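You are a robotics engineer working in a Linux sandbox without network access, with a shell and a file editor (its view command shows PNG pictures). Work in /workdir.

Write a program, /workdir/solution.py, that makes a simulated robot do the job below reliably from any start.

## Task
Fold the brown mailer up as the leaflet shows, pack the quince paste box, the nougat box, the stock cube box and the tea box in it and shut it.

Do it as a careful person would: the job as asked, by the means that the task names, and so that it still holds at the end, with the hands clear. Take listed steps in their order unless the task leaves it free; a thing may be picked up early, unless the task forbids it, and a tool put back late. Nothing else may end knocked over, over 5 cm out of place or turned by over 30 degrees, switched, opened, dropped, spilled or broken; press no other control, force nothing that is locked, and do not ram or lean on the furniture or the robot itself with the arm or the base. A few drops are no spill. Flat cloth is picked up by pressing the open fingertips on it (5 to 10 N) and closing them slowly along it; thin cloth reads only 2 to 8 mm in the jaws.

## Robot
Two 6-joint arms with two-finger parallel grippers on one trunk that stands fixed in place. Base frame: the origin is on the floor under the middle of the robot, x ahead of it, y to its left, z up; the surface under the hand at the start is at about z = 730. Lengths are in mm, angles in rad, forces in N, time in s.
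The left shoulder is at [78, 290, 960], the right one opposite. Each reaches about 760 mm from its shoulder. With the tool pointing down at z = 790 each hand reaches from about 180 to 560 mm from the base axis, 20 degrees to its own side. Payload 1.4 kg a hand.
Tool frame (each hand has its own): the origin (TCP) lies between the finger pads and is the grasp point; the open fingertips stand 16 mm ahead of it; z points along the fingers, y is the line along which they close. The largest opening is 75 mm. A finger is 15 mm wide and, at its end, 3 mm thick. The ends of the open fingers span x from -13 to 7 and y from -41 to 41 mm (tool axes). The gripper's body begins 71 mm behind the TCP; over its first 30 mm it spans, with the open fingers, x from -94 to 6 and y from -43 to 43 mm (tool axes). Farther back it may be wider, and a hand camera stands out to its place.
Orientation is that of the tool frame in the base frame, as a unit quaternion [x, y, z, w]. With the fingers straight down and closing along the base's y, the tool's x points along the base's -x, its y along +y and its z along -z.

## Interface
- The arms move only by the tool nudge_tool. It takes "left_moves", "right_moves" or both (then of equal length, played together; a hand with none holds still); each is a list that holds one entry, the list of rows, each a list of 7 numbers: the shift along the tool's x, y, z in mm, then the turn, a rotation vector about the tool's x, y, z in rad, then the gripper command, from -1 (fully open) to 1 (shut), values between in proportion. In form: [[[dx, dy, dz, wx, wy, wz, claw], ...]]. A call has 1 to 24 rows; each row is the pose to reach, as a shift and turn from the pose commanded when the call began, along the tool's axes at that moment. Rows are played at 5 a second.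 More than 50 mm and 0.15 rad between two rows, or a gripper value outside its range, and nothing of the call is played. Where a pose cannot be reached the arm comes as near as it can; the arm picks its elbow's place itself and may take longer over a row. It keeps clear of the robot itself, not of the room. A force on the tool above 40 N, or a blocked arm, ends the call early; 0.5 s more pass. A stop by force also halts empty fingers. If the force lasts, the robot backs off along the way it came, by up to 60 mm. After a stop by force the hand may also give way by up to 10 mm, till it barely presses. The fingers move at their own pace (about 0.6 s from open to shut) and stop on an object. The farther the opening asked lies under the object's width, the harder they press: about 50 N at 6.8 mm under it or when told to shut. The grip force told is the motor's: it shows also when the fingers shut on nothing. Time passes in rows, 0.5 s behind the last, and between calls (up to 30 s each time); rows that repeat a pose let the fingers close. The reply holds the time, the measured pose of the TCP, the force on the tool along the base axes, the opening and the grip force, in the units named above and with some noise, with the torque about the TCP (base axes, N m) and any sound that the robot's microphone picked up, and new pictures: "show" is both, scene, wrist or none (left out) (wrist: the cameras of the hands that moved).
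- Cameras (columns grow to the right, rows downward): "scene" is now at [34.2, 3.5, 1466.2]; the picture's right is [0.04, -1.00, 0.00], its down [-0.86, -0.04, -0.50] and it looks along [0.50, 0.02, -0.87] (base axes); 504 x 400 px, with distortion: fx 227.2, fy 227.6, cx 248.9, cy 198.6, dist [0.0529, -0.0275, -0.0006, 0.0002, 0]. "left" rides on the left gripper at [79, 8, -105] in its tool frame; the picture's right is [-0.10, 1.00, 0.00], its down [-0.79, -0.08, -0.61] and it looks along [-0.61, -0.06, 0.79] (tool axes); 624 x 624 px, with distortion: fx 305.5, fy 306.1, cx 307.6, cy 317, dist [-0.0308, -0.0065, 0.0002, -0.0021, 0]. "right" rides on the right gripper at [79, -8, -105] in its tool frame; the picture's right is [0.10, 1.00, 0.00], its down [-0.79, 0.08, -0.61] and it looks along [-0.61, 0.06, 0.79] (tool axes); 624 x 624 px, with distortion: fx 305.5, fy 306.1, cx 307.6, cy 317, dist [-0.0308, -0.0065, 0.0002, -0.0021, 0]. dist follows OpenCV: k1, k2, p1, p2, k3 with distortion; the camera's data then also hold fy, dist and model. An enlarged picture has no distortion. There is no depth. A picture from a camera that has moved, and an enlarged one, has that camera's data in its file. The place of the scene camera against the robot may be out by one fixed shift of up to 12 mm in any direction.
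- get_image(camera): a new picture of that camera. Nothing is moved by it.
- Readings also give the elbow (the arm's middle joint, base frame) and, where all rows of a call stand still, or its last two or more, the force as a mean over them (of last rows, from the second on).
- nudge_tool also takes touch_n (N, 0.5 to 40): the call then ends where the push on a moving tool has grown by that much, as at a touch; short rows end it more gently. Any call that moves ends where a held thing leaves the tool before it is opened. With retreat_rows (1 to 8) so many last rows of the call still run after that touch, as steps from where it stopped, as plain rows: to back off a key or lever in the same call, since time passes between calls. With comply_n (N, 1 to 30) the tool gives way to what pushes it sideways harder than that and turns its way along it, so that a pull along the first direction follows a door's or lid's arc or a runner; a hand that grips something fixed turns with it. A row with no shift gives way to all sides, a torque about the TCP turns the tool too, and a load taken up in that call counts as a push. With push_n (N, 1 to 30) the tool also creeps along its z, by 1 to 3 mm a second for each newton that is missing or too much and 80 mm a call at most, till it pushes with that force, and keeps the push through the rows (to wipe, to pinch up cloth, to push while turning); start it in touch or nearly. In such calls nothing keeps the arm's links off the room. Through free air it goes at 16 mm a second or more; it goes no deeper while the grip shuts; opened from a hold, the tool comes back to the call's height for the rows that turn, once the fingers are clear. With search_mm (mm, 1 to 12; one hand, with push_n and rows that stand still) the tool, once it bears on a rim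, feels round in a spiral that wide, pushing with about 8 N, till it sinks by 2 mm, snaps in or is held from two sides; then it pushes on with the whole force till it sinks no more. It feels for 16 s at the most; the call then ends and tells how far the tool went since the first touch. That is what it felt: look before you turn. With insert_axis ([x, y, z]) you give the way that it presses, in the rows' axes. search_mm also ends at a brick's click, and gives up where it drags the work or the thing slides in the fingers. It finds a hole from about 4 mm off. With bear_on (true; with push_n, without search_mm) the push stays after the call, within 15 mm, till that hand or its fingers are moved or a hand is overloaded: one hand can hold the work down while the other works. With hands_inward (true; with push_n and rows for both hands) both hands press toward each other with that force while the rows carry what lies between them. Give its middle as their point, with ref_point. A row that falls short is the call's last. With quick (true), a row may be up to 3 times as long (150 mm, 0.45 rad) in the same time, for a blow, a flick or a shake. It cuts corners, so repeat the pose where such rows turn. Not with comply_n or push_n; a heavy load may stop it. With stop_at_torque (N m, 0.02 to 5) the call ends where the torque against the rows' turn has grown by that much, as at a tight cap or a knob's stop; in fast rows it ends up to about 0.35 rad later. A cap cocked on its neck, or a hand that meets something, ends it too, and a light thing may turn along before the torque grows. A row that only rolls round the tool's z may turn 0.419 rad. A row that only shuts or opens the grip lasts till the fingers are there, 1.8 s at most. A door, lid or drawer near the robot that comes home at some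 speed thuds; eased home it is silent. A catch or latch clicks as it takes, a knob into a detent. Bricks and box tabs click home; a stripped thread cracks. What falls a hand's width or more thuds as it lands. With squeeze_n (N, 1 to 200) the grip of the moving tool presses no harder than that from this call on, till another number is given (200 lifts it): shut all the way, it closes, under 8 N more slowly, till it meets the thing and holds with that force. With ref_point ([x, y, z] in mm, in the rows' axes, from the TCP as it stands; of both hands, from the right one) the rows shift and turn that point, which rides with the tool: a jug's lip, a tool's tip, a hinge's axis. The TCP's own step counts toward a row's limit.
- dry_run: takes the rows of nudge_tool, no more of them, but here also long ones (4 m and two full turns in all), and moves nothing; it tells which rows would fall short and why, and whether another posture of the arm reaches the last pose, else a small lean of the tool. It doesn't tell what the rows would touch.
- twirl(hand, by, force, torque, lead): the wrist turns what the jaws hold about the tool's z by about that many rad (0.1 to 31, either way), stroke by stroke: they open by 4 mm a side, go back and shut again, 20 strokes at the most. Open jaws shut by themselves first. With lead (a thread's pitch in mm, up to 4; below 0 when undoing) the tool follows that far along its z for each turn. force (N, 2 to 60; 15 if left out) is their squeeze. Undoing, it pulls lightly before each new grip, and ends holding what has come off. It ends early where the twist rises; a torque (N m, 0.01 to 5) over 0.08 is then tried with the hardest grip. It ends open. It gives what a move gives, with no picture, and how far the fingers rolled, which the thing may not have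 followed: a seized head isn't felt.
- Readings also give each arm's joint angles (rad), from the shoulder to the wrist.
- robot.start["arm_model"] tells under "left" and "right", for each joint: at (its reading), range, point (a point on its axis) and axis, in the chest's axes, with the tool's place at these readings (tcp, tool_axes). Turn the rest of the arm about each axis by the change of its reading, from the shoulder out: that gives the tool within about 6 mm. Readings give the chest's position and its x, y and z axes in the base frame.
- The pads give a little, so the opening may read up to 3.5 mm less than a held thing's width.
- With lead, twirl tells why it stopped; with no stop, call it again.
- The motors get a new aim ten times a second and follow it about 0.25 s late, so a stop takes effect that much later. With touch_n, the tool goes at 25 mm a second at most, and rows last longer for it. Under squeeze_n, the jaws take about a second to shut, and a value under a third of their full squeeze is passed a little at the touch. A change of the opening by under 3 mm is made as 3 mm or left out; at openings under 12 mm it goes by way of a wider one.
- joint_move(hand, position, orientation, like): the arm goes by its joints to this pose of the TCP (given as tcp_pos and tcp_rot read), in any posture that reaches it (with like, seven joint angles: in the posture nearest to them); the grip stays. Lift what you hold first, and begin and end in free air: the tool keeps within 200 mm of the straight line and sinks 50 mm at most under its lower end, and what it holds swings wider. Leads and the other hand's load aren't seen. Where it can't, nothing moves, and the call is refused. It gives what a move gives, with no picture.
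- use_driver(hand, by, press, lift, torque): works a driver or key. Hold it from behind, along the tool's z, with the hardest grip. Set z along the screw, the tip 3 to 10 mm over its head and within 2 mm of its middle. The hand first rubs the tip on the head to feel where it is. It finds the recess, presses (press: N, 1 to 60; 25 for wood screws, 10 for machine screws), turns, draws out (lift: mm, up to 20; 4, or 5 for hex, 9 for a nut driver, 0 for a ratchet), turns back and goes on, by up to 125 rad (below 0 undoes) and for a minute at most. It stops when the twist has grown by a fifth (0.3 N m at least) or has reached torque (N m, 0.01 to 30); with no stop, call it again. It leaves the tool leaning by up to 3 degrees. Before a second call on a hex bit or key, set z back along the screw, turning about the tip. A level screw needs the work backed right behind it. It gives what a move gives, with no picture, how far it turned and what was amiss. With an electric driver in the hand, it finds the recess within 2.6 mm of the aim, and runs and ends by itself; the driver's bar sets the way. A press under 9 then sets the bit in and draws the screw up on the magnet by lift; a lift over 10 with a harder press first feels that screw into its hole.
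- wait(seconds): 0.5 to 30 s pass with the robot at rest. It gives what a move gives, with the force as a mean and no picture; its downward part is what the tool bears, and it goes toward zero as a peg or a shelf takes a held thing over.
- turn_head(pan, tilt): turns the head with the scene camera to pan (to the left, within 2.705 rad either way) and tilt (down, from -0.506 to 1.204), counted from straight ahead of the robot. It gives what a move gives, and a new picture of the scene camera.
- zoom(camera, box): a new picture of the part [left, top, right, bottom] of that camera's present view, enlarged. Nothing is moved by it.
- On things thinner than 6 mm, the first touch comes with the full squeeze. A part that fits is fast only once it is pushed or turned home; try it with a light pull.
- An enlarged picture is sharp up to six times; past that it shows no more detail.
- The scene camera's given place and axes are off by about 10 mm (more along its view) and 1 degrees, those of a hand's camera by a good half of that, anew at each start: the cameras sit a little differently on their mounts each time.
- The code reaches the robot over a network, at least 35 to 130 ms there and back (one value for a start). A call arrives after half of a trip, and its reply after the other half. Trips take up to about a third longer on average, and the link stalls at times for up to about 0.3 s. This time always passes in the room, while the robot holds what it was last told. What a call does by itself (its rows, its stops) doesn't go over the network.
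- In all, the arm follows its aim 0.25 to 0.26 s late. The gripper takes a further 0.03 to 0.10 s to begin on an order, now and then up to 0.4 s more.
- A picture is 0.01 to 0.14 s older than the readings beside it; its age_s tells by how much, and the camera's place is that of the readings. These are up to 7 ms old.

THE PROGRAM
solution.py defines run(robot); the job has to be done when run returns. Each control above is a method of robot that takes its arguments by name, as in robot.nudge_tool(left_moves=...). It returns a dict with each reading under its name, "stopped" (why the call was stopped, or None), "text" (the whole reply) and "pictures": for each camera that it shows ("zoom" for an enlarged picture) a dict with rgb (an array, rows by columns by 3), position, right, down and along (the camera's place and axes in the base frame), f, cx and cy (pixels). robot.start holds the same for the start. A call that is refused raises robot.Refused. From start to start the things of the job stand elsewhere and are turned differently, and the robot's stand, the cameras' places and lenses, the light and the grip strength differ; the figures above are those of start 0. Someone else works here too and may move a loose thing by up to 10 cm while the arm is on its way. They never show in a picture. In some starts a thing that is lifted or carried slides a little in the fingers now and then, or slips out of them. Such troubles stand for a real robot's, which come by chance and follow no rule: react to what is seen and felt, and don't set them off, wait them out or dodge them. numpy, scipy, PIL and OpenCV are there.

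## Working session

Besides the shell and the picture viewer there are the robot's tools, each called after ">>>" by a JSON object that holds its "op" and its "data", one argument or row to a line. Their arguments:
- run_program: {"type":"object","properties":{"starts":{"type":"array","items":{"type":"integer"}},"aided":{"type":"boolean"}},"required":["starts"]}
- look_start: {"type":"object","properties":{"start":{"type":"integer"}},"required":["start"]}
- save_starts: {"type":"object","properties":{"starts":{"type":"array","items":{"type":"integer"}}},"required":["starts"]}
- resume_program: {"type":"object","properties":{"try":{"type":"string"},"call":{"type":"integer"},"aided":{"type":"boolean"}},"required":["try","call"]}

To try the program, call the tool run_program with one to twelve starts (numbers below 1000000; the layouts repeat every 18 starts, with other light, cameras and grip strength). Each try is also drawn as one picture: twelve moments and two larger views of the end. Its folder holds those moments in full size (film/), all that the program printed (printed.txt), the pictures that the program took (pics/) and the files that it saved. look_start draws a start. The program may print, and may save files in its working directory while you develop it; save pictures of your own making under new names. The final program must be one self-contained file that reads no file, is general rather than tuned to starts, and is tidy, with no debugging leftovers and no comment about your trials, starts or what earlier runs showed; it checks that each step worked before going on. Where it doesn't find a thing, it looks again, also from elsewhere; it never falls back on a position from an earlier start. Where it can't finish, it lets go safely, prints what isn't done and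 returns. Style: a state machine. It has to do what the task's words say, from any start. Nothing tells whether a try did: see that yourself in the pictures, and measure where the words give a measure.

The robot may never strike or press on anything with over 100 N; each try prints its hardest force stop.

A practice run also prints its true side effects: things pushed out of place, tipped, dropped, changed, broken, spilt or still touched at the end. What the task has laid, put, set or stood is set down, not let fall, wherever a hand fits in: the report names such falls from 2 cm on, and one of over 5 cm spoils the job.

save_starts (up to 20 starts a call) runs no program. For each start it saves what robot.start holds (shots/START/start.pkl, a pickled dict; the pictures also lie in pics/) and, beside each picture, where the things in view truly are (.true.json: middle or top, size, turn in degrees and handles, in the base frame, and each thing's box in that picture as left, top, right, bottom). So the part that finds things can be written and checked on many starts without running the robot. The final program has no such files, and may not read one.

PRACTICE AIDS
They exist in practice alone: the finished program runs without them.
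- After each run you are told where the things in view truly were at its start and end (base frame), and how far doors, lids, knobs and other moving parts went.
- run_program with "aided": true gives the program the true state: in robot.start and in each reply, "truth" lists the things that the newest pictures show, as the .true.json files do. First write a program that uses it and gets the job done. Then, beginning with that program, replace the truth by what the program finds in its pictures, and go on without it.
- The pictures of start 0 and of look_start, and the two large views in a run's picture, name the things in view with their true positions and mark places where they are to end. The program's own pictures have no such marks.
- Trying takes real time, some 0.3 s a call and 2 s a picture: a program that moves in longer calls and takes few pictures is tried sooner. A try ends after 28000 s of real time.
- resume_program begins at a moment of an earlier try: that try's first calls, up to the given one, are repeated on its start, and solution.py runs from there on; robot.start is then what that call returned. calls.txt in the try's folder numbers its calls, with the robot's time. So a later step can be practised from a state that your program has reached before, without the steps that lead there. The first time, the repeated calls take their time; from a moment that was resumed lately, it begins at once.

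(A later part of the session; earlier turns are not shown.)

```bash
cd /workdir/dev; wc -l *.py | tail -30; cat i_bench.py
```

```text
   110 a_math.py
   172 b_arm.py
   209 c_rig.py
    15 clicks.py
    79 d_view.py
    11 diag.py
    20 dv.py
   196 e_blank.py
    38 e_room.py
    74 f_boxes.py
    54 f_cal.py
    65 fake.py
    46 g_table.py
   222 h_poses.py
   322 i_bench.py
   818 j_job.py
    37 k_run.py
  2377 lib.py
    20 ls.py
    29 paths.py
   330 s.py
    21 s2.py
    14 s3.py
     8 sheet.py
    11 sm.py
     2 sub.py
    21 t.py
    13 v1.py
   125 z_dev.py
  5459 total


# ---------------------------------------------------------------- knowing where things are, and free ways between them

TABLE_TOP = [(x, y, TABLE) for x in (150, 800) for y in (-650, 650)]
BOX_GRIP, FULL_GRIP = 28, 200                       # the boxes do not bear the gripper's full force
WAYS_OFF = ((0, 0, 0, 70), (0, 0, 90, 0), (0, 90, 40, 30), (0, 40, 170, 0), (0, 190, 60, 0), (-70, 20, 60, 0))
LOW_WAYS = (((-90, 230, 15, 0), (-70, 190, 15, 0)),                 # by stages round the lid, for a hand that carries a box
            ((-95, 150, 20, 0), (-100, 90, 20, 0)), ((-75, 30, 22, 0), (-55, 10, 22, 0)))
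ASIDES = ((300, 330, 930), (330, 180, 1020))
Hold = namedtuple("Hold", "hand side u r")          # a pinch on the front wall


def park_pose(hand):
    return pose(DOWN, (290, 470 * SIDE[hand], 960))


class Bench:
    """The things on the table as last seen, and moves of the hands among them."""

    def __init__(self, robot):
        self.rig, self.table = Rig(robot), None
        self.base, self.angles = None, {}           # the mailer's pose and the angles of its panels
        self.boxes, self.packed = {}, {}            # poses of the boxes on the table, and of those in the mailer in its axes
        self.loose, self.hold = (), None            # the panels whose angles may change by themselves
        self.taken_at = None                        # the pose of the tool where it last took up a box
        self.in_work = None                         # that box, till it is known to lie where it should

    def frame(self, hand, side=None):
        """The mailer's axes for a hand that works from its own side, or from this one."""
        return Frame(self.base, side or -SIDE[hand])

    def track(self, hand, side=None):
        return self.rig.track(hand, self.frame(hand, side))

    def locate(self, *loose):
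        """Finds the mailer and the angles of the loose panels anew; gives how far it is from where it was thought."""
        view, self.loose = self.rig.look(corners(self.base, self.angles), 15), loose
        self.angles.update({"lid": 0} if "lid" in loose else {})
        found = fit_mailer(view, self.base, self.angles, loose)
        for back in self.angles["back"] + np.array([-9, 9]) if "back" in loose and found[2] < 0.88 else ():
            found = max(found, fit_mailer(view, self.base, {**self.angles, "back": min(back, 89)}, loose), key=lambda fit: fit[2])
        if found[2] < 0.72:
            view = self.rig.look(corners(self.base, self.angles), 110)
            rough = spot_mailer(view, self.base, self.angles) if self.angles else spot_blank(self.rig.look(TABLE_TOP))[0]
            view = self.rig.look(corners(rough, self.angles), 15)
            found = max(found, fit_mailer(view, rough, self.angles, loose), key=lambda fit: fit[2])
        if found[2] < 0.45:
            raise Trouble("the mailer is not seen as it should be")
        before = corners(self.base, self.angles)
        distance = np.linalg.norm(corners(found[0], self.angles) - before, axis=1).mean()
        self.base, self.angles = found[:2]
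        if self.hold:
            frame = self.frame(self.hold.hand, self.hold.side)
            self.hold = self.hold._replace(u=carry(inv(frame.origin) @ self.rig.where(self.hold.hand), TIP)[0])
        return distance

    def recognise(self, shapes, *loose):
        """Finds the mailer in that one of the shapes (changes to its angles) which agrees best with the picture."""
        shapes = [{**self.angles, **shape} for shape in shapes]
        view = self.rig.look(np.concatenate([corners(self.base, shape) for shape in shapes]), 100)
        starts = [(base, shape) for shape in shapes for base in (self.base, spot_mailer(view, self.base, shape))]
        self.base, self.angles, _ = best_fit(view, starts, loose)
        self.locate(*loose)

    def undisturbed(self):
        """Whether the mailer still stands where it was seen; if not, it is found anew."""
        before = self.base, self.angles, self.hold
        if self.locate(*self.loose) > 6:
            return False
        self.base, self.angles, self.hold = before
        return True

    def find_box(self, name):
        """Finds a box on the table: from the head, and failing that with the hand cameras from either side."""
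        near = spot_box(self.rig.look(TABLE_TOP), name)
        box = None if near is None else fit_box(self.rig.look(near, 75), name, near)
        for hand, y in (("left", 200), ("right", -200), ("left", 430), ("right", -430)):
            if box is None:
                self.rig.play(self.reach(hand, pose(tilted(0, 30), (330, y, 980)), 75).hold(2), show="wrist")
                view = self.rig.hand_view(hand)
                near = spot_box(view, name)
                box = None if near is None else fit_box(view, name, near)
                self.park(hand)
        if box is None:
            raise Trouble(f"the {name} is not found")
        self.boxes[name] = box

    def look_down(self, hand, point):
        """A picture of the hand's camera from straight above a point."""
        arm = self.rig.arms[hand]
        for height, azimuth in itertools.product((320, 360, 280), (120, 150, 90, 180, 60)):
            way = np.array([cosd(azimuth), -SIDE[hand] * sind(azimuth), 0])
            goal = touching(axes(way * sind(20) - UP * cosd(20), x=way), arm.lens[:3, 3], (*point[:2], TABLE + height))
            if self.reachable(hand, goal) and self.room(arm, arm.solve(goal)[0], 75) > 25:
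                self.rig.play(self.reach(hand, goal, 75).hold(2), show="wrist")
                return self.rig.hand_view(hand)
        raise Trouble(f"the {hand} hand cannot look down on {point[:2].round()}")

    def other_boxes(self, but=None):
        """The balls of each box whose place is known, but for this one."""
        boxes = {**self.boxes, **{name: self.base @ box for name, box in self.packed.items()}}
        return [box_balls(name, box) for name, box in boxes.items() if name != but]

    def fits(self, hand, T, openings, name):
        """Whether the hand has room at this pose and with these openings, where it works on a box."""
        arm, other = self.rig.arms[hand], self.rig.arms[OTHER[hand]]
        q = arm.solve(T)[0]
        balls = np.concatenate([arm.balls(q, opening) for opening in openings])
        rooms = [room_between(balls, thing) for thing in self.other_boxes(name)]
        rooms.append(room_between(balls, other.balls(other.q, other.opening)) - 18)
        return min(room_to_panels(balls, panel_poses(self.base, self.angles)), *rooms, 0) > -3

    def room(self, arm, q, opening):
        """The clearance of an arm at these joints from all that is known to stand about."""
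        balls, other = arm.balls(q, opening), self.rig.arms[OTHER[arm.hand]]
        return min(arm.body_room(q, opening), (balls[:, 2] - balls[:, 3]).min() - TABLE,
                   room_between(balls, other.balls(other.q, other.opening)) - 10,
                   self.table.before_leaflet(balls, balls[:, 3]),
                   room_to_panels(balls, panel_poses(self.base, self.angles)),
                   *[room_between(balls, box) + 10 for box in self.other_boxes()])

    def reachable(self, hand, *poses, opening=0, spare=0):
        """Whether the hand reaches all these poses, clear of the robot and the leaflet."""
        arm = self.rig.arms[hand]
        for T in poses:
            q, miss = arm.solve(T)
            balls = arm.balls(q, opening)
            if miss > 1 or q[2] < BENT or arm.body_room(q, opening) < 22 + spare or self.table.before_leaflet(balls, balls[:, 3]) < 5:
                return False
        return True

    def reach(self, hand, goal, opening, frame=Frame()):
        """A track through free air to the pose."""
        arm, goal = self.rig.arms[hand], frame.pose(goal)
        end, wide = arm.joints_for(goal), max(opening, arm.opening)
        ends, known = [(q, self.room(arm, q, wide)) for q in (arm.q, end)], {}

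        def lack(a, b):
            """By how much the way between two postures comes too close to something."""
            key = a.tobytes() + b.tobytes()
            if key not in known:
                known[key] = max(min(25, *[room - 3 + 25 * np.abs(q - at).max() for at, room in ends]) - self.room(arm, q, wide)
                                 for q in np.linspace(a, b, 2 + int(np.abs(b - a).max() / 0.08))[1:])
            return known[key]

        def ways_off(q, ways):
            T = arm.tool(q)
            steps = [np.array([x, arm.side * y, z]) - T[:3, 2] * back for x, y, z, back in ways]
            return [[]] + [[arm.solve(shifted(T, step), q)[0]] for step in steps]

        def paths(*stages):
            """The ways through one or none of the postures of each stage, the shortest first."""
            return sorted(([arm.q, *itertools.chain(*stops), end] for stops in itertools.product(*stages)),
                          key=lambda p: (np.abs(np.diff(p, axis=0)) * (2, 2, 2, 1, 1, 0.5)).max(1).sum() + 0.05 * len(p))

        aside = [[]] + [[arm.solve(pose(tilted(0, 25), (x, arm.side * y, z)))[0]] for x, y, z in ASIDES]
        low = paths(*[ways_off(end, ways) for ways in LOW_WAYS]) if len(arm.cargo) else []
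        best = (np.inf, None)
        for path in low + paths(ways_off(arm.q, WAYS_OFF), aside, ways_off(end, WAYS_OFF)):
            if all(lack(a, b) < best[0] for a, b in zip(path, path[1:])):
                best = max(lack(a, b) for a, b in zip(path, path[1:])), path
                if best[0] <= 0:
                    break
        if best[0] > 15:
            raise Trouble(f"the {hand} hand finds no free way to {goal[:3, 3].round()}")
        track, arm.trim = self.rig.track(hand, frame), np.zeros(6)
        for q in best[1][1:]:
            track.swing(q, opening)
        return track

    def approach(self, hand, goal, opening, side=None):
        """Brings the hand to a pose in the mailer's axes, and again if the mailer was moved meanwhile."""
        for _ in range(3):
            self.rig.play(self.reach(hand, goal, opening, self.frame(hand, side)))
            if self.hold or self.undisturbed():
                return self.track(hand, side)
        raise Trouble("the mailer does not stay where it is")

    def park(self, *hands):
        for hand in hands:
            self.rig.play(self.reach(hand, park_pose(hand), 75), squeeze_n=FULL_GRIP)

    def free(self, hand):
        """Takes a hand out of whatever it was doing and parks it; a box that it still holds goes back to where it lay."""
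        rig, arm = self.rig, self.rig.arms[hand]
        if len(arm.cargo) and rig.squeezes(hand):
            rig.play(self.reach(hand, shifted(self.taken_at, UP * 35), arm.opening), carrying=True)
            self.set_down(hand, self.taken_at)
        arm.cargo = np.zeros((0, 4))
        if self.hold and self.hold.hand == hand:
            self.hold = None
        if gap(arm.tool(), park_pose(hand))[0] > 40:
            wider = 75 if arm.tool()[2, 3] > TABLE + 85 else 16 if rig.width(hand) > 1 else 0
            track = rig.track(hand).hold(3, np.clip(rig.width(hand) + wider, 0, 75))
            if arm.body_room(arm.q, arm.opening) < 22:
                track.line(shifted(arm.tool(), (25, 0, 0)), step=12)
            tool = arm.tool(track.q)
            backs = [shifted(tool, UP * up - tool[:3, 2] * back) for up, back in ((15, 60), (15, 30), (40, 0))]
            for back in [back for back in backs if self.reachable(hand, back)][:1]:
                track.line(back, step=12)
            rig.play(track)
        self.park(hand)

    def pinches(self, hand):
        return 1.0 < self.rig.width(hand) < 4.5

    def check_pinch(self, hand, what):
        if not self.pinches(hand):
            raise Trouble(f"the {hand} hand has missed the {what}")

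    def holding(self, angle, down=0, moment=0, lift=0):
        """A track on which the holding hand keeps the front wall at this angle and presses the base down, or lifts it."""
        hand, side, u, r = self.hold
        track = self.rig.track(hand, Frame(shifted(self.base, UP * lift), side))
        return track.line(front_grip(angle, u, r), force=front_load(angle, -down * UP, moment, r), step=8)

    def take_hold(self, hand, place=None):
        """Pinches the front wall, above the boxes if there are any: on the hand's own side, or from a side at a given u."""
        tilt, r = max(self.angles.get("base", 0), 0), 41 if self.packed else 24
        side, u = place or (-SIDE[hand], 45 if self.packed else 56)
        angle = self.angles["front"] + self.angles.get("base", 0)
        track = self.approach(hand, front_grip(angle, u, 85, tilt), 30 if self.packed else 40, side)
        self.rig.play(track.line(front_grip(angle, u, r, tilt), step=12).hold(1).hold(4, 0))
        self.check_pinch(hand, "front wall")
        self.hold = Hold(hand, side, u, r)
        self.rig.play(self.holding(89, 4, 100))
        self.angles.update(base=0, front=89)

    def let_go(self, angle):
        """Lets the front wall go at its resting angle and parks the hand."""
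        hand, _, u, _ = self.hold
        self.rig.play(self.holding(angle).hold(3, 30).line(front_grip(angle, u, 90)))
        self.hold, self.angles["front"] = None, angle
        self.park(hand)

    def slide(self, hand, goals, lift, track=None):
        """Takes the mailer by the pinched front wall through these poses; the track has it lifted by so much already."""
        track = track or self.rig.track(hand)
        grip, track.frame = inv(shifted(self.base, UP * lift)) @ track.arm.tool(track.q), Frame()
        for goal in goals:
            distance, angle = gap(self.base, goal)
            for share in np.linspace(0, 1, 2 + int(max(distance / 20, angle / 0.08)))[1:]:
                track.line(shifted(blend(self.base, goal, share), UP * lift) @ grip)
            self.base = goal
        self.rig.play(track.hold(1).line(self.base @ grip, step=4).hold(1))
        self.check_pinch(hand, "front wall")

    def bring(self, *goals):
        """Takes the mailer through these poses with the holding hand."""
        lift = 3 if self.packed else 8
        self.angles["front"] = 89
        self.slide(self.hold.hand, goals, lift, self.holding(89, lift=lift))

    def pick(self, name, hand, choose_grasp):
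        """Lifts a box off the table, by the grasp in its axes that choose_grasp gives for its pose."""
        rig, width = self.rig, BOXES[name][1]
        for _ in range(3):
            box = self.boxes[name]
            grasp = choose_grasp(box)
            rig.play(self.reach(hand, shifted(box @ grasp, UP * 45), min(75, width + 28)).hold(2), show="wrist")
            seen = fit_box(rig.hand_view(hand), name, np.r_[box[:2, 3], TABLE])
            if seen is None:
                self.park(hand)
                self.find_box(name)
                continue
            self.boxes[name] = seen = like(seen, box)
            if gap(seen, box)[0] < 12 and gap(seen, box)[1] < 0.15:
                break
        else:
            raise Trouble(f"the {name} is not where it was seen")
        self.take_up(name, hand, grasp)
        return grasp

    def take_up(self, name, hand, grasp):
        """Comes down on a box from close above it, grips it and lifts it."""
        rig, tool = self.rig, self.boxes[name] @ grasp
        self.in_work, self.taken_at = name, tool
        track = rig.track(hand).line(shifted(tool, UP * 25), tool, step=12).hold(1)
        rig.play(track.hold(6, BOXES[name][1] - 7), squeeze_n=BOX_GRIP)
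        self.check_grip(hand, name)
        del self.boxes[name]
        rig.arms[hand].cargo = box_balls(name, inv(grasp))
        rig.play(rig.track(hand).line(shifted(tool, UP * 35), step=15), carrying=True)

    def lay_down(self, name, hand, grasp, place):
        """Lays the carried box on the table and parks the hand."""
        rig, tool = self.rig, place @ grasp
        rig.play(self.reach(hand, shifted(tool, UP * 35), rig.arms[hand].opening), carrying=True)
        self.set_down(hand, tool)
        rig.play(rig.track(hand).hold(3, min(75, BOXES[name][1] + 24)).line(shifted(tool, UP * 45)))
        self.boxes[name], self.in_work = place, None
        self.park(hand)

    def drag(self, name, hand, goal, above=35):
        """Draws a box some way toward a point, with the shut fingertips on its top."""
        top = carry(self.boxes[name], (0, 0, BOXES[name][2] / 2))
        way = np.r_[goal[:2] - top[:2], 0]
        way *= min(1, 80 / np.linalg.norm(way))
        x, y, _ = top - self.rig.arms[hand].points[0]
        starts = (touching(tilted(math.degrees(math.atan2(y, x)) + swing, tilt, roll), TIP, top + UP * 5 * abs(sind(tilt)))
                  for swing in (0, 35, -35, 70, -70) for roll in (0, 45, -45, 90, -90) for tilt in (0, 25, -25, 45, -45, 58))
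        start = next((T for T in starts if self.reachable(hand, *[shifted(T, d + UP * h) for d in (0, way) for h in (0, above)])
                      and all(self.fits(hand, shifted(T, d), [0], name) for d in (0, way))), None)
        if start is None:
            raise Trouble(f"the {name} is out of reach")
        track = self.reach(hand, shifted(start, UP * above), 0).line(shifted(start, UP * 8), step=8).line(start, step=3).press(-5 * UP)
        self.rig.play(track.line(shifted(start, way), step=6).hold(2).press(SLACK).line(shifted(start, way + UP * above)))
        self.boxes[name] = shifted(self.boxes[name], way)
        self.park(hand)

    def check_grip(self, hand, name):
        if not self.rig.squeezes(hand) or abs(self.rig.width(hand) - BOXES[name][1]) > 6.5:
            raise Trouble(f"the {name} is not between the fingers")

    def set_down(self, hand, tool, way=(12 * UP,)):
        """Lowers the carried box, by way of these shifts from it, till the tool has this pose."""
        first, *others = [shifted(tool, d) for d in way]
        self.rig.play(self.rig.track(hand).line(first, step=12).hold(1).line(*others, tool, step=4).hold(2), carrying=True)
        if self.rig.lag(hand)[2] > 10:
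            raise Trouble("the box has landed on something")
        self.rig.arms[hand].cargo = np.zeros((0, 4))
```

```bash
cd /workdir/dev; cat t.py; cat /tmp/x.py; cat build.sh ex2.sh res.sh rq.sh sq.sh
```

```text
from dv import *
import time
for run, n, name, lv in (('175_start215', 259, 'quince paste box', 0), ('170_start215', 260, 'tea box', 0), ('170_start215', 276, 'stock cube box', 1), ('170_start215', 293, 'nougat box', 1)):
  out = []
  for u, v in itertools.product((-62, -30, 30, 62), (-28, 0, 22)):
    job = load(run, n); rig = job.rig; job.in_work = name; job.draws = 0
    if name[0] == 'n': job.base = job.packing_site('right')
    def play(*tracks, **k):
        for t in tracks:
            if t.rows: t.arm.q, t.arm.opening, t.arm.force = t.rows[-1]
    rig.play = play; job.undisturbed = lambda: True; job.locate = lambda *a: 0; rig.hand_view = lambda h: None
    box = job.base @ flat_pose(u, v, 0 if lv else 1.57, 10.5 + 19 * lv); job.boxes[name] = box; hand = 'left' if u < 0 else 'right'
    t0 = time.time(); r = ''
    try:
        for step in (-40, 40): job.look_down(hand, carry(job.base, (u + step, min(v, 15), 0)))
        job.park(hand); r += 'L'
        r += 'G' if any(job.plan_clearing(name, h, box, 10) for h in SIDE) else '-'
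        job.draw_free(name, hand, carry(box, (0, 0, 9.5))); r += 'D'
    except Trouble as e: r += '!' + str(e)[-14:]
    out.append(f'({u},{v}){r}')
  print(name[:5], ' '.join(out))
DROP = []          # [caller, test on the box's place in the mailer's axes (u, v, w) and base axes]
_fine = Rig.play
def dropping(rig, *tracks, **k):
    if DROP and k.get('carrying') and any(f.name == DROP[0] for f in traceback.extract_stack()):
        t = tracks[0]; job = JOB[0]; rows = [(t.arm.q, t.arm.opening, t.arm.force)] + t.rows
        for i, s in itertools.product(range(1, len(rows)), np.linspace(0.1, 1, 10)):
            q = rows[i - 1][0] + s * (rows[i][0] - rows[i - 1][0]); p = carry(t.arm.tool(q), t.arm.cargo[:, :3].mean(0))
            if DROP[1](*carry(inv(job.base), p), p):
                note('path drop at', carry(inv(job.base), p), p, 'row', i, 'of', len(t.rows)); t.rows = t.rows[:i - 1]; t.add(q)
                t.hold(1).hold(4, 75); _fine(rig, t); DROP.clear(); raise Trouble('injected drop')
    return _fine(rig, *tracks, **k)
Rig.play = dropping
_say = say
def say(rig, tag=''):
    _say(rig, tag); th = truth(rig.robot.last)[0]; B = JOB[0].base
    if 'FAIL' in tag or 'END' in tag or STATE[0] in ('pack', 'rescue'):
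        note('      boxes', ' '.join(f"{n.split()[0]}={carry(inv(B), th[n]['centre']).round().astype(int)}/{th[n].get('tilt')}/{(th[n].get('yaw') - turn_of(B) + 90) % 180:.0f}" for n in BOXES if n in th and np.linalg.norm(carry(inv(B), th[n]['centre'])) < 260))
_pack = Job.pack
def pack(job):
    if not DROP and job.next_box() != FIRST[0] and FIRST[0]: raise KeyboardInterrupt
    FIRST[0] = job.next_box(); return _pack(job)
FIRST = [None]; Job.pack = pack
cd /workdir/dev; cat a_math.py b_arm.py c_rig.py d_view.py e_blank.py e_room.py f_cal.py f_boxes.py g_table.py h_poses.py i_bench.py j_job.py k_run.py > lib.py; cat lib.py "$@" > ../solution.py; python3 -m py_compile ../solution.py
# ex2.sh RUN CKCALL 'settings' 'after'
f=$(ls /workdir/runs/$1/ck$(printf %04d $2)_*.pkl | tail -1)
echo "RESUME='$f'; $3" > /tmp/set.py; echo "$4" > /tmp/set2.py; sh /workdir/dev/build.sh z_dev.py /tmp/set.py /tmp/x.py /tmp/set2.py; echo $f
# res.sh RUN CALL 'python settings'
f=$(ls /workdir/runs/$1*/ck$(printf %04d $2)_*.pkl | tail -1)
echo "RESUME='$f'; $3" > /tmp/set.py; sh /workdir/dev/build.sh z_dev.py /tmp/set.py; echo $f
d=$(ls -dt /workdir/runs/*_start* | head -1); echo $d; grep -E '^==|^!!|boxes|path|heard|stopped|fit_box|drag' $d/log.txt | sed -E 's/ t=.*//; s/the commanded pose.*//' | uniq | cut -c1-${1:-160}
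d=$(ls -dt /workdir/runs/*_start* | head -1); echo $d; grep -v agree $d/log.txt | sed -E 's/[lr]:0 w=2\.[0-9]\/[0-9]* (lag=\[[^]]*\]) F=\[[^]]*\]/H\1/; s/the commanded pose.*//; s/ (lid|[LR][bf]e|[LR]wing)=[-0-9.]*//g; s/ [LR][a-z]*=-?[0-9]\.[0-9]\b//g; s/squeeze_side//' | cut -c1-150
```

```bash
cd /workdir/dev; sed -n 1,420p j_job.py
```

```text
# ---------------------------------------------------------------- the job

STATES = ("survey", "calibrate", "lay_out", "clear", "place", "lift", "walls", "prop", "ears", "raise_side", "roll_side", "catch_side",
          "squeeze_side", "lock_side", "pack", "rescue", "wings", "tuck", "crease", "catch_lid", "shut", "press_lid", "recover")
PLACES = {"quince paste box": (-33, 4, 0), "tea box": (33, 4, 0),           # u, v and the height of the underside
          "stock cube box": (0, 28, 19), "nougat box": (0, -21, 19)}
SHORT_OF_PLACE = {"stock cube box": 36}             # so near to the lid there is no room for the hand
WAY_IN = (((0, 0, 12),), ((0, -1, 34), (0, -8, 22), (0, -7, 15)))           # straight down, and round the box before it
CALIBRATION_POSES = ((-120, 60, 900, 0, 0, 0), (-30, 170, 850, 0, 0, 85), (-70, 190, 810, -90, 50, 0), (-160, 40, 820, -20, 45, 70),
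                     (-60, -60, 830, -90, 15, -60), (-140, 0, 820, 0, 35, -50), (-30, 60, 840, -150, 25, 10), (-90, 20, 800, 0, 0, 20))
SIDE_PANELS = (" outer", " top", " inner")
SIDE_SHAPES = ((0, 0, 0), (8, 41, 0), (50, 3, 3), (52, 46, 66), (90, 85, 95))      # outer wall, top and inner wall, left alone
LID_SHAPES = [{"lid": lid, "tuck": tuck} for lid, tuck in ((0, 0), (0, 43), (10, 75), (35, 80), (57, 80), (57, 45), (75, 95), (90, 90))]
MIDDLE = pose(None, (*BLANK_MIDDLE, 0))
ROOMY = 390                                         # at a nearer site, a side wall swings up against the robot's plate


def turn_of(base):
    return math.degrees(wrap(yaw_of(base) + math.pi / 2))


def place_of(name):
    """The pose of a packed box in the mailer's axes."""
    u, v, w = PLACES[name]
    return flat_pose(u, v, 0 if w else math.pi / 2, HALF + w + BOXES[name][2] / 2)


def release_place(name):
    """The pose in the mailer's axes in which the fingers have room to leave a box."""
    return shifted(place_of(name), (0, -SHORT_OF_PLACE.get(name, 0), 0))


def hand_for(box):
    return "left" if box[1, 3] > 0 else "right"


class Job(Bench):
    """The states of the job; each does its step, checks it and gives the name of the next one."""

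    def __init__(self, robot):
        super().__init__(robot)
        self.first = self.second = None             # the hands in the order in which they hold the front wall
        self.side = self.site = self.work_x = None  # the second hand's side, and where the mailer is worked on
        self.calibrated, self.locked = [], []
        self.slides, self.missed = 0, Counter()     # how often the blank was slid, and the ways that did not work
        self.draws = 0                              # how often a fallen box was drawn
        self.failures, self.failed = Counter(), None
        self.lid_rest = 0                           # the angle to which the lid springs back

    # ---- getting ready

    def survey(self):
        rig = self.rig
        rig.anchor(*SIDE)
        rig.play(*[Track(arm).swing(arm.joints_for(park_pose(hand)), 75).hold(2) for hand, arm in rig.arms.items()])
        for _ in range(2):
            base, match = spot_blank(rig.look(TABLE_TOP))
            eye, self.base, share = settle_eye(rig.look(corners(base, {}), 40), base)
            if match > 0.6 and share > 0.6:
                break
        else:
            raise Trouble("the flat mailer is not found")
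        rig.eye = eye
        self.table = Table(rig.look(TABLE_TOP))
        return "calibrate"

    def calibrate(self):
        rig, hand = self.rig, next(hand for hand in SIDE if hand not in self.calibrated)
        side, views = SIDE[hand], []
        x, y = carry(self.base, MIDDLE[:3, 3])[:2]
        for dx, dy, z, azimuth, tilt, roll in CALIBRATION_POSES:
            goal = pose(tilted(side * azimuth, tilt, side * roll), (max(min(x, 440) + dx, 310), y + side * dy, z))
            if self.reachable(hand, goal, opening=75):
                rig.play(self.reach(hand, goal, 75).hold(2), show="wrist")
                views.append(rig.hand_view(hand))
                views[-1].poses = panel_poses(self.base, {})
        self.park(hand)
        if self.locate() > 3:
            return "calibrate"
        count, scatter = calibrate(rig.arms[hand], views)
        if count < 4 or scatter > 1.8 or np.abs(rig.arms[hand].errors / ERROR_SPREAD).max() > 4.5:
            rig.arms[hand].set_errors(np.zeros(22))
            raise Trouble(f"the {hand} hand's pictures do not agree with the mailer")
        rig.white[hand] = np.median([view.balance() for view in views], 0)
        self.calibrated.append(hand)
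        return "calibrate" if len(self.calibrated) < 2 else "lay_out"

    def lay_out(self):
        """Moves the head camera's place to where the arms say it is, and chooses where to work."""
        rig = self.rig
        drift = np.mean([arm.drift() for arm in rig.arms.values()], 0) * (1, 1, 0)
        for arm in rig.arms.values():
            arm.set_errors(arm.errors - np.r_[drift, np.zeros(19)])
        rig.eye, self.base = shifted(rig.eye, -drift), shifted(self.base, -drift)
        self.table = Table(rig.look(TABLE_TOP))
        self.work_x = max(425, self.table.near + 105)
        nearer = 1 if turn_of(self.base) < 0 else -1
        self.side = max((nearer, -nearer), key=lambda side: min(self.site_at(side)[0, 3], ROOMY))
        self.first, self.second = ("left", "right")[::self.side]
        self.site = self.site_at(self.side)
        return "clear"

    def site_at(self, side):
        """Where on this side the flat mailer can lie for its first creases, clear of the leaflet."""
        sites = [standing(x, 166 * side, -105 * side) for x in np.arange(self.work_x - 25, 365, -3)]
        return next((site for site in sites if self.table.before_leaflet(corners(site, {})) > 20), sites[-1])

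    def packing_grasp(self, name, hand, box, spare=0):
        """The grasp by which a box that lies so can be taken up to be packed, or None."""
        grasps = [flat_pose(0, 0, turn, 0) @ box_grasp(name, 31, 13 if PLACES[name][2] else 15) for turn in (0, math.pi)]
        return next((G for G in grasps if self.reachable(hand, box @ G, shifted(box @ G, UP * 45), opening=75, spare=spare)), None)

    def out_of_the_way(self, name, box, spare=4):
        """Whether a box that lies so is clear of all the folding and can be packed from there."""
        balls, hand = box_balls(name, box), hand_for(box)
        swept = np.linspace(*[carry(T, MIDDLE[:3, 3]) for T in (self.base, self.site)], 8)
        return (np.abs(balls[:, 1]).min() > 395 and room_between(balls, np.c_[swept, np.full(8, 240)]) > 10
                and all(room_between(balls, other) > 30 for other in self.other_boxes(name))
                and self.table.within(balls) > 25 and self.packing_grasp(name, hand, box, spare) is not None)

    def places_aside(self, name, hand):
        places = (flat_pose(x, y * SIDE[hand], 0, TABLE + BOXES[name][2] / 2) for y in (435, 420, 465, 495, 525) for x in range(320, 610, 15))
        return (place for place in places if self.out_of_the_way(name, place, 10))

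    def plan_clearing(self, name, hand, box, play=20):
        """A grasp on the box, for fingers that are open wider than it by so much play, and a place aside to put it, or None."""
        def possible(T):
            return self.reachable(hand, T, shifted(T, UP * 45), opening=75)

        turns = [flat_pose(0, 0, turn, 0) for turn in (0, math.pi)]
        grasps = [turn @ box_grasp(name, tilt) for tilt in (0, 15, -15, 30, -30, 42, -42, 52) for turn in turns]
        grasps = [grasp for grasp in grasps if possible(box @ grasp) and self.fits(hand, box @ grasp, BOXES[name][1] + np.array([0, play]), name)]
        return next(((grasp, place @ turn) for place in self.places_aside(name, hand) if grasps for grasp in grasps for turn in turns
                     if possible(place @ turn @ grasp)), None)

    def put_aside(self, name):
        """Moves a box out of the way, or, if it cannot be taken up where it lies, toward there."""
        hand, plan = hand_for(self.boxes[name]), []
        if not self.plan_clearing(name, hand, self.boxes[name]):
            place = next(self.places_aside(name, hand), pose(None, (420, 420 * SIDE[hand], 0)))
            self.drag(name, hand, place[:3, 3])
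            return

        def choose_grasp(box):
            plan[:] = self.plan_clearing(name, hand, box) or ()
            if not plan:
                raise Trouble(f"no grasp is found on the {name}")
            return plan[0]

        self.pick(name, hand, choose_grasp)
        self.lay_down(name, hand, *plan)

    def clear(self):
        for name in BOXES:
            self.find_box(name)
        astray = {name: box for name, box in self.boxes.items() if not self.out_of_the_way(name, box)}
        if not astray:
            return "place"
        self.put_aside(next((name for name, box in astray.items() if self.plan_clearing(name, hand_for(box), box)), min(astray)))
        return "clear"

    def plan_sliding(self):
        """The hand, the side and the slot by which the blank can be slid farthest toward its site, and its poses on the way."""
        turn = wrap(yaw_of(self.site) - yaw_of(self.base))
        goal = self.site @ MIDDLE @ flat_pose(0, 0, np.clip(turn, -0.12, 0.12), 0)      # the fingertip has play in the slot
        distance, angle = gap(self.base @ MIDDLE, goal)
        way = [blend(self.base @ MIDDLE, goal, share) @ inv(MIDDLE) for share in np.linspace(0, 1, 3 + int(max(distance, 120 * angle) / 24))]
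        for i, base in list(enumerate(way))[1:]:
            while self.table.before_leaflet(corners(base, {})) < 15:
                way[i] = base = shifted(base, (-5, 0, 0))
        best = (0,)
        for hand, side, v, lean, flip in itertools.product(SIDE, (1, -1), (29.5, -29.5), (1, -1), (1, -1)):
            arm, keys = self.rig.arms[hand], [Frame(base, side).pose(slot_key(v, lean, flip)) for base in way]
            if self.reachable(hand, shifted(keys[0], UP * 50), keys[0], opening=14):
                q, steps = arm.solve(keys[0])[0], 0
                for key in keys[1:]:
                    raised = arm.solve(shifted(key, UP * 50), q)[1]
                    q, miss = arm.solve(key, q)
                    if max(miss, raised) > 1 or q[2] < BENT + 0.1 or arm.body_room(q, 14) < 25:
                        break
                    steps += 1
                best = max(best, (steps / 2 ** self.missed[hand, side, (v, lean, flip)], steps, v, lean, hand, side, flip))
        if not best[0]:
            raise Trouble("no way is found to slide the flat mailer")
        _, steps, v, lean, hand, side, flip = best
        return hand, side, (v, lean, flip), way[:steps + 1]

    def at_site(self):
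        distance, angle = gap(self.base, self.site)
        too_near = min(self.site[0, 3], ROOMY) - self.base[0, 3]
        return max(distance / 18, angle / 0.07, too_near / 7) < max(1, 0.25 + self.slides / 4)

    def place(self):
        self.locate()
        if self.at_site():
            return "lift"
        hand, side, slot, way = self.plan_sliding()
        self.rig.play(self.reach(hand, slot_key(*slot, w=50), 14, self.frame(hand, side)))
        if not self.undisturbed():
            return "place"
        track = self.track(hand, side).line(slot_key(*slot, w=9), step=12).hold(2).line(slot_key(*slot), step=3).press(-3 * UP, 2)
        track.line(slot_key(*slot, du=-6), slot_key(*slot, du=6), slot_key(*slot), step=3).hold(2)
        keys, track.frame = [Frame(base, side).pose(slot_key(*slot)) for base in way], Frame()
        for A, B in zip(keys, keys[1:]):
            track.line(B, step=6, turn=0.05, force=1.5 * unit(B[:3, 3] - A[:3, 3] + 1e-6) - 3 * UP)
        self.rig.play(track.hold(2).press(SLACK, 2).line(shifted(keys[-1], UP * 50), step=15))
        self.base, self.slides = way[-1], self.slides + 1
        self.park(hand)
        self.locate()
        if gap(self.base @ MIDDLE, way[-1] @ MIDDLE)[0] > 0.6 * gap(way[0] @ MIDDLE, way[-1] @ MIDDLE)[0] + 5:
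            self.missed[hand, side, slot] += 1
        return "place"

    # ---- back wall and front wall

    def lift(self):
        """One hand pins the back wall; the other pushes the front edge toward it till the base rises, and so creases it."""
        rig, hand = self.rig, self.first
        track = self.approach(self.second, back_pin(70), 0, self.side)
        rig.play(track.line(back_pin(11), step=15).hold(1).line(back_pin(2.6), step=3).press((0, -5, -16)).hold(1))
        if self.angles.get("base", 0) > 12:
            return "walls"

        def arc(tilt, r=165):
            return front_edge(56.5 - r * cosd(tilt), r * sind(tilt))

        track = self.approach(hand, front_edge(-123, 50), 50, self.side)
        track.line(front_edge(-119, 6), step=12).line(front_edge(-119, 0), step=3).hold(1).line(front_edge(-104, 0), step=3).hold(1)
        track.line(front_edge(-109, 0), force=(0, 4, -1)).press((0, 10, -1), 2).hold(1)
        for tilt in np.arange(2.5, 71, 2.5):
            track.line(arc(tilt), force=base_load(tilt, 10, min(2, tilt / 7.5)))
        track.hold(2).line(arc(55), force=base_load(55, 5, 0), step=10).line(arc(40, 170), force=SLACK, step=10)
        rig.play(track.line(arc(40, 240)))
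        self.angles["base"] = 20
        self.locate("base")
        if self.angles["base"] < 12:
            raise Trouble("the base has not risen")
        return "walls"

    def pinch_base(self):
        """Pinches the front wall while it is still in line with the risen base."""
        tilt = self.angles["base"] + 1
        track = self.reach(self.first, front_grip(tilt + 2, 0, 75, tilt + 2), 36, self.frame(self.first, self.side))
        self.rig.play(track.hold(1).line(front_grip(tilt, 0, 24, tilt), step=12).hold(1).hold(4, 0))
        self.check_pinch(self.first, "front wall")

    def walls(self):
        """Rolls the base over the back wall to crease that, lays it down again and creases the front wall."""
        rig, hand, pin, side = self.rig, self.first, self.second, self.side
        if not self.hold:
            self.pinch_base()

        def roll(tilts, load):
            track = self.track(hand, side)
            for tilt in tilts:
                track.line(front_grip(tilt, 0, 24, tilt), step=12, force=front_load(tilt, base_load(tilt, *load(tilt))))
            return track.hold(1)

        def creasing(tilt):
            return min(10, tilt / 9, 21 - tilt / 10), 2.7

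        rig.play(roll(np.linspace(self.angles["base"] + 5, 92, 8), creasing), self.track(pin, side).press((0, -3, -9), 10))
        self.angles = {"base": 92}
        rig.play(self.track(pin, side).press((0, 0, -4), 1).line(shifted(back_pin(6), (0, 20, 0)), step=10, force=SLACK)
                 .line(shifted(back_pin(33), (-35, 140, 0))))
        self.park(pin)
        peak = next((tilt for tilt in (138, 134, 130) if self.reachable(hand, self.frame(hand, side).pose(front_grip(tilt, 0, 24, tilt)))), 126)
        rig.play(roll(np.linspace(102, peak, 4), creasing).press(front_load(peak, (0, -4, -13))).hold(1))
        track = roll(np.linspace(peak - 8, 80, 6), lambda tilt: ((tilt - 80) / 7.5, (tilt - 80) / 30))
        for tilt in range(70, -1, -10):
            moment = min(300, (80 - tilt) * 13)
            track.line(front_grip(80, 0, 24, tilt), step=12, force=front_load(80, -(2 + moment / 113 / max(cosd(tilt), 0.5)) * UP, moment))
        track.hold(1)
        for angle, moment in ((100, 300), (112, 300), (120, 300), (90, 130)):
            track.line(front_grip(angle, 0), force=front_load(angle, -6 * UP, moment)).hold(2)
        rig.play(track)
        self.check_pinch(hand, "front wall")
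        self.hold, self.angles = Hold(hand, side, 0, 24), {"front": 90, "back": 65}
        self.locate("back", "lid")
        if self.angles["back"] < 52:
            raise Trouble("the back wall does not stay up")
        return "prop"

    def prop(self):
        """Bends a back ear backward as a leg, which keeps the back wall up till the first side wall holds it."""
        rig, hand, side = self.rig, self.second, self.side
        turned = [standing(self.base[0, 3], 130 * side, -60 * side), standing(self.work_x + 15, 110 * side, -35 * side)]
        self.bring(*turned)
        rig.play(self.holding(60, 10).hold(1))
        self.angles["front"] = 62
        self.locate("back", "lid")
        start = prop_pose(0, -20)
        track = self.approach(hand, shifted(start, (35, 0, 45)), 0).line(start, step=15)
        for angle in np.linspace(0, -140, 11):
            down = np.interp(-angle, (0, 25, 60, 110), (0, 1.5, 1.5, 0))
            track.line(prop_pose(angle), force=-min(1.8, -angle / 11) * wing_push(angle) - down * UP)
        track.hold(2)
        for angle in (-120, -100, -80, -60, -45):
            track.line(prop_pose(angle), force=-max(0, (-angle - 65) / 35) * wing_push(angle))
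        rig.play(track.line(shifted(prop_pose(-45), (35, 0, 45))))
        self.angles.update({hand + " back ear": -70, "back": 69})
        self.park(hand)
        self.let_go(62)
        self.angles["base"] = -3
        self.locate("base", "back", "lid")
        if self.angles["back"] < 67:
            raise Trouble("the back wall is not propped up")
        return "ears"

    # ---- ears and side walls

    def side_hand(self):
        """The hand whose side of the mailer is to be folded next."""
        return self.second if self.locked else self.first

    def fold_ear(self, hand, end):
        name, wall = (hand + " back ear", self.angles["back"]) if end > 0 else (hand + " front ear", 89)
        first, last = self.angles.get(name, 0), 175 if end > 0 else 152
        start = ear_pose(end, wall, first, 24)
        track = self.approach(hand, shifted(start, (55, 0, 55)), 0).line(start, step=15)
        for angle in np.linspace(first, last, int((last - first) / 15) + 1):
            track.line(ear_pose(end, wall, angle), force=min(1.8, (angle - first) / 11) * ear_push(end, wall, angle))
        track.hold(2)
        for angle in (135, 115, 95, 75, 60):
            track.line(ear_pose(end, wall, angle), force=max(0, (angle - 85) / 40) * ear_push(end, wall, angle))
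        self.rig.play(track.line(shifted(ear_pose(end, wall, 60), (55, 0, 55))))
        self.angles[name] = 80

    def ears(self):
        hand = self.side_hand()
        self.take_hold(OTHER[hand])
        self.bring(standing(self.work_x, 0, -8 * self.side * len(self.locked)))
        self.angles["back"] = 88 if self.locked else 80
        self.rig.play(self.holding(89, 11, 120).hold(1))
        self.locate("back", "lid")
        for end in (1, -1):
            self.fold_ear(hand, end)
        self.locate("back", "lid")
        return "raise_side"

    def raise_side(self):
        """The holding hand lifts the mailer so that a finger gets under the side wall, which then raises it."""
        rig, hand = self.rig, self.side_hand()
        angle, lift = (87, 34) if self.locked else (82, 36)
        under = shifted(side_pose(0, 0), UP * 12)
        track = self.reach(hand, shifted(under, (55, 0, 30)), 0, self.frame(hand)).line(shifted(under, (50, 0, 0)), step=15)
        rig.play(track, self.holding(angle + 3, lift=lift))
        rig.play(self.track(hand).line(under, step=12).hold(1))
        rig.play(self.track(hand).line(side_pose(20, 26), step=8), self.holding(angle).press(front_load(angle, -13 * UP, 80)).hold(1))
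        self.angles.update({hand + " outer": 14, hand + " top": 6, hand + " inner": 6})
        self.locate(hand + " outer", hand + " inner", "back", "lid")
        return self.stand_side(self.track(hand), 25)

    def stand_side(self, track, first):
        """With a fingertip behind the side wall, pushes that on from this angle till it is upright."""
        hand = self.side_hand()
        for outer in range(first, 91, 5):
            track.line(side_pose(outer, outer + min(14, outer - 19)), force=1.9 * side_push(outer + 20))
        self.rig.play(track.hold(1))
        self.angles.update({hand + " outer": 89, hand + " top": 7, hand + " inner": 6, hand + " front ear": 90, hand + " back ear": 90})
        if not self.locked:                         # the front ear presses the base flat, and the leg sets the back wall up
            self.rig.play(self.holding(95, 13, 420).hold(2))
            self.angles["back"] = 83
        self.rig.play(self.holding(88, 13, 200).hold(1))
        self.locate("back", "lid")
        return "roll_side"

    def roll_side(self):
        """Rolls the inner wall over the ears, till the fingers stand astride the double wall."""
        track = self.track(self.side_hand())
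        for inner, opening in ((120, 0), (135, 10), (150, 24), (165, 36), (180, 36)):
            track.line(side_pose(90, inner, opening), opening=opening, step=6, force=7.5 * side_push(inner))
        return self.straddle_side(track.hold(1), ((36, 53, 10, 8), (33, 46, 9, 4), (29, 36, 6, 0)))

    def straddle_side(self, track, steps):
        for opening, w, down, clear in steps:
            track.line(shifted(side_fork(opening, w), clear * U), opening=opening, force=-down * UP, step=4).hold(2)
        self.rig.play(track)
        return "squeeze_side"

    def catch_side(self):
        """Gets hold again of a side wall that has sprung back, rolled over or not."""
        hand = self.side_hand()
        outer, top, inner = (self.angles[hand + name] for name in SIDE_PANELS)
        if top + inner < 60:
            start = shifted(side_pose(outer, outer + top + inner), -15 * side_push(outer))
            return self.stand_side(self.approach(hand, shifted(start, (45, 0, 0)), 0).line(start, step=12), 5 * int(outer / 5))
        start = side_lever(outer, 18, 10)
        track = self.approach(hand, shifted(start, (35, 0, 35)), 38).line(start, step=12)
        for share in np.linspace(0, 1, 9):
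            angle = outer + (90 - outer) * share
            track.line(side_lever(angle, 18), step=6, force=5 * share * side_push(angle))
        return self.straddle_side(track.hold(2).line(side_lever(90, 0), turn=0.06), ((33, 43, 8, -5), (29, 36, 6, 0)))

    def squeeze_side(self):
        """Squeezes the double wall, so lightly that the fingers can slide, and strokes the inner wall down, its tabs into their slots."""
        rig, hand = self.rig, self.side_hand()
        rig.clicks = 0
        rig.play(self.track(hand).line(side_fork(25, 27, 4), opening=25, force=SLACK, step=8).hold(2))
        if rig.lag(hand)[2] > 12:
            raise Trouble(f"the fingers are not astride the {hand} side wall")
        rig.play(self.track(hand).hold(1, 0).line(side_fork(13, 24, 7), step=2).hold(5), squeeze_n=21)
        for stroke, (push, down) in enumerate([(14, 25)] + 3 * [(16, 28)]):
            if rig.clicks > 1:
                break
            if stroke == 2:
                rig.play(self.track(hand).hold(5), squeeze_n=30)
            track = self.track(hand).press((push, 0, 0)).press((push, 1.5, -10), 2).press((push, 3.3, -down), 8)
            rig.play(track.hold(1).press(SLACK), squeeze_n=16)
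        rig.play(self.track(hand).hold(3, 30).line(side_fork(26, 75)))
        self.angles.update({hand + " outer": 90, hand + " top": 85, hand + " inner": 95})
        self.park(hand)
        if self.see_side() < 80:
            raise Trouble(f"the {hand} side wall has sprung back")
        self.angles[hand + " outer"] = 90
        self.locate("back", "lid")
        return "lock_side"
```

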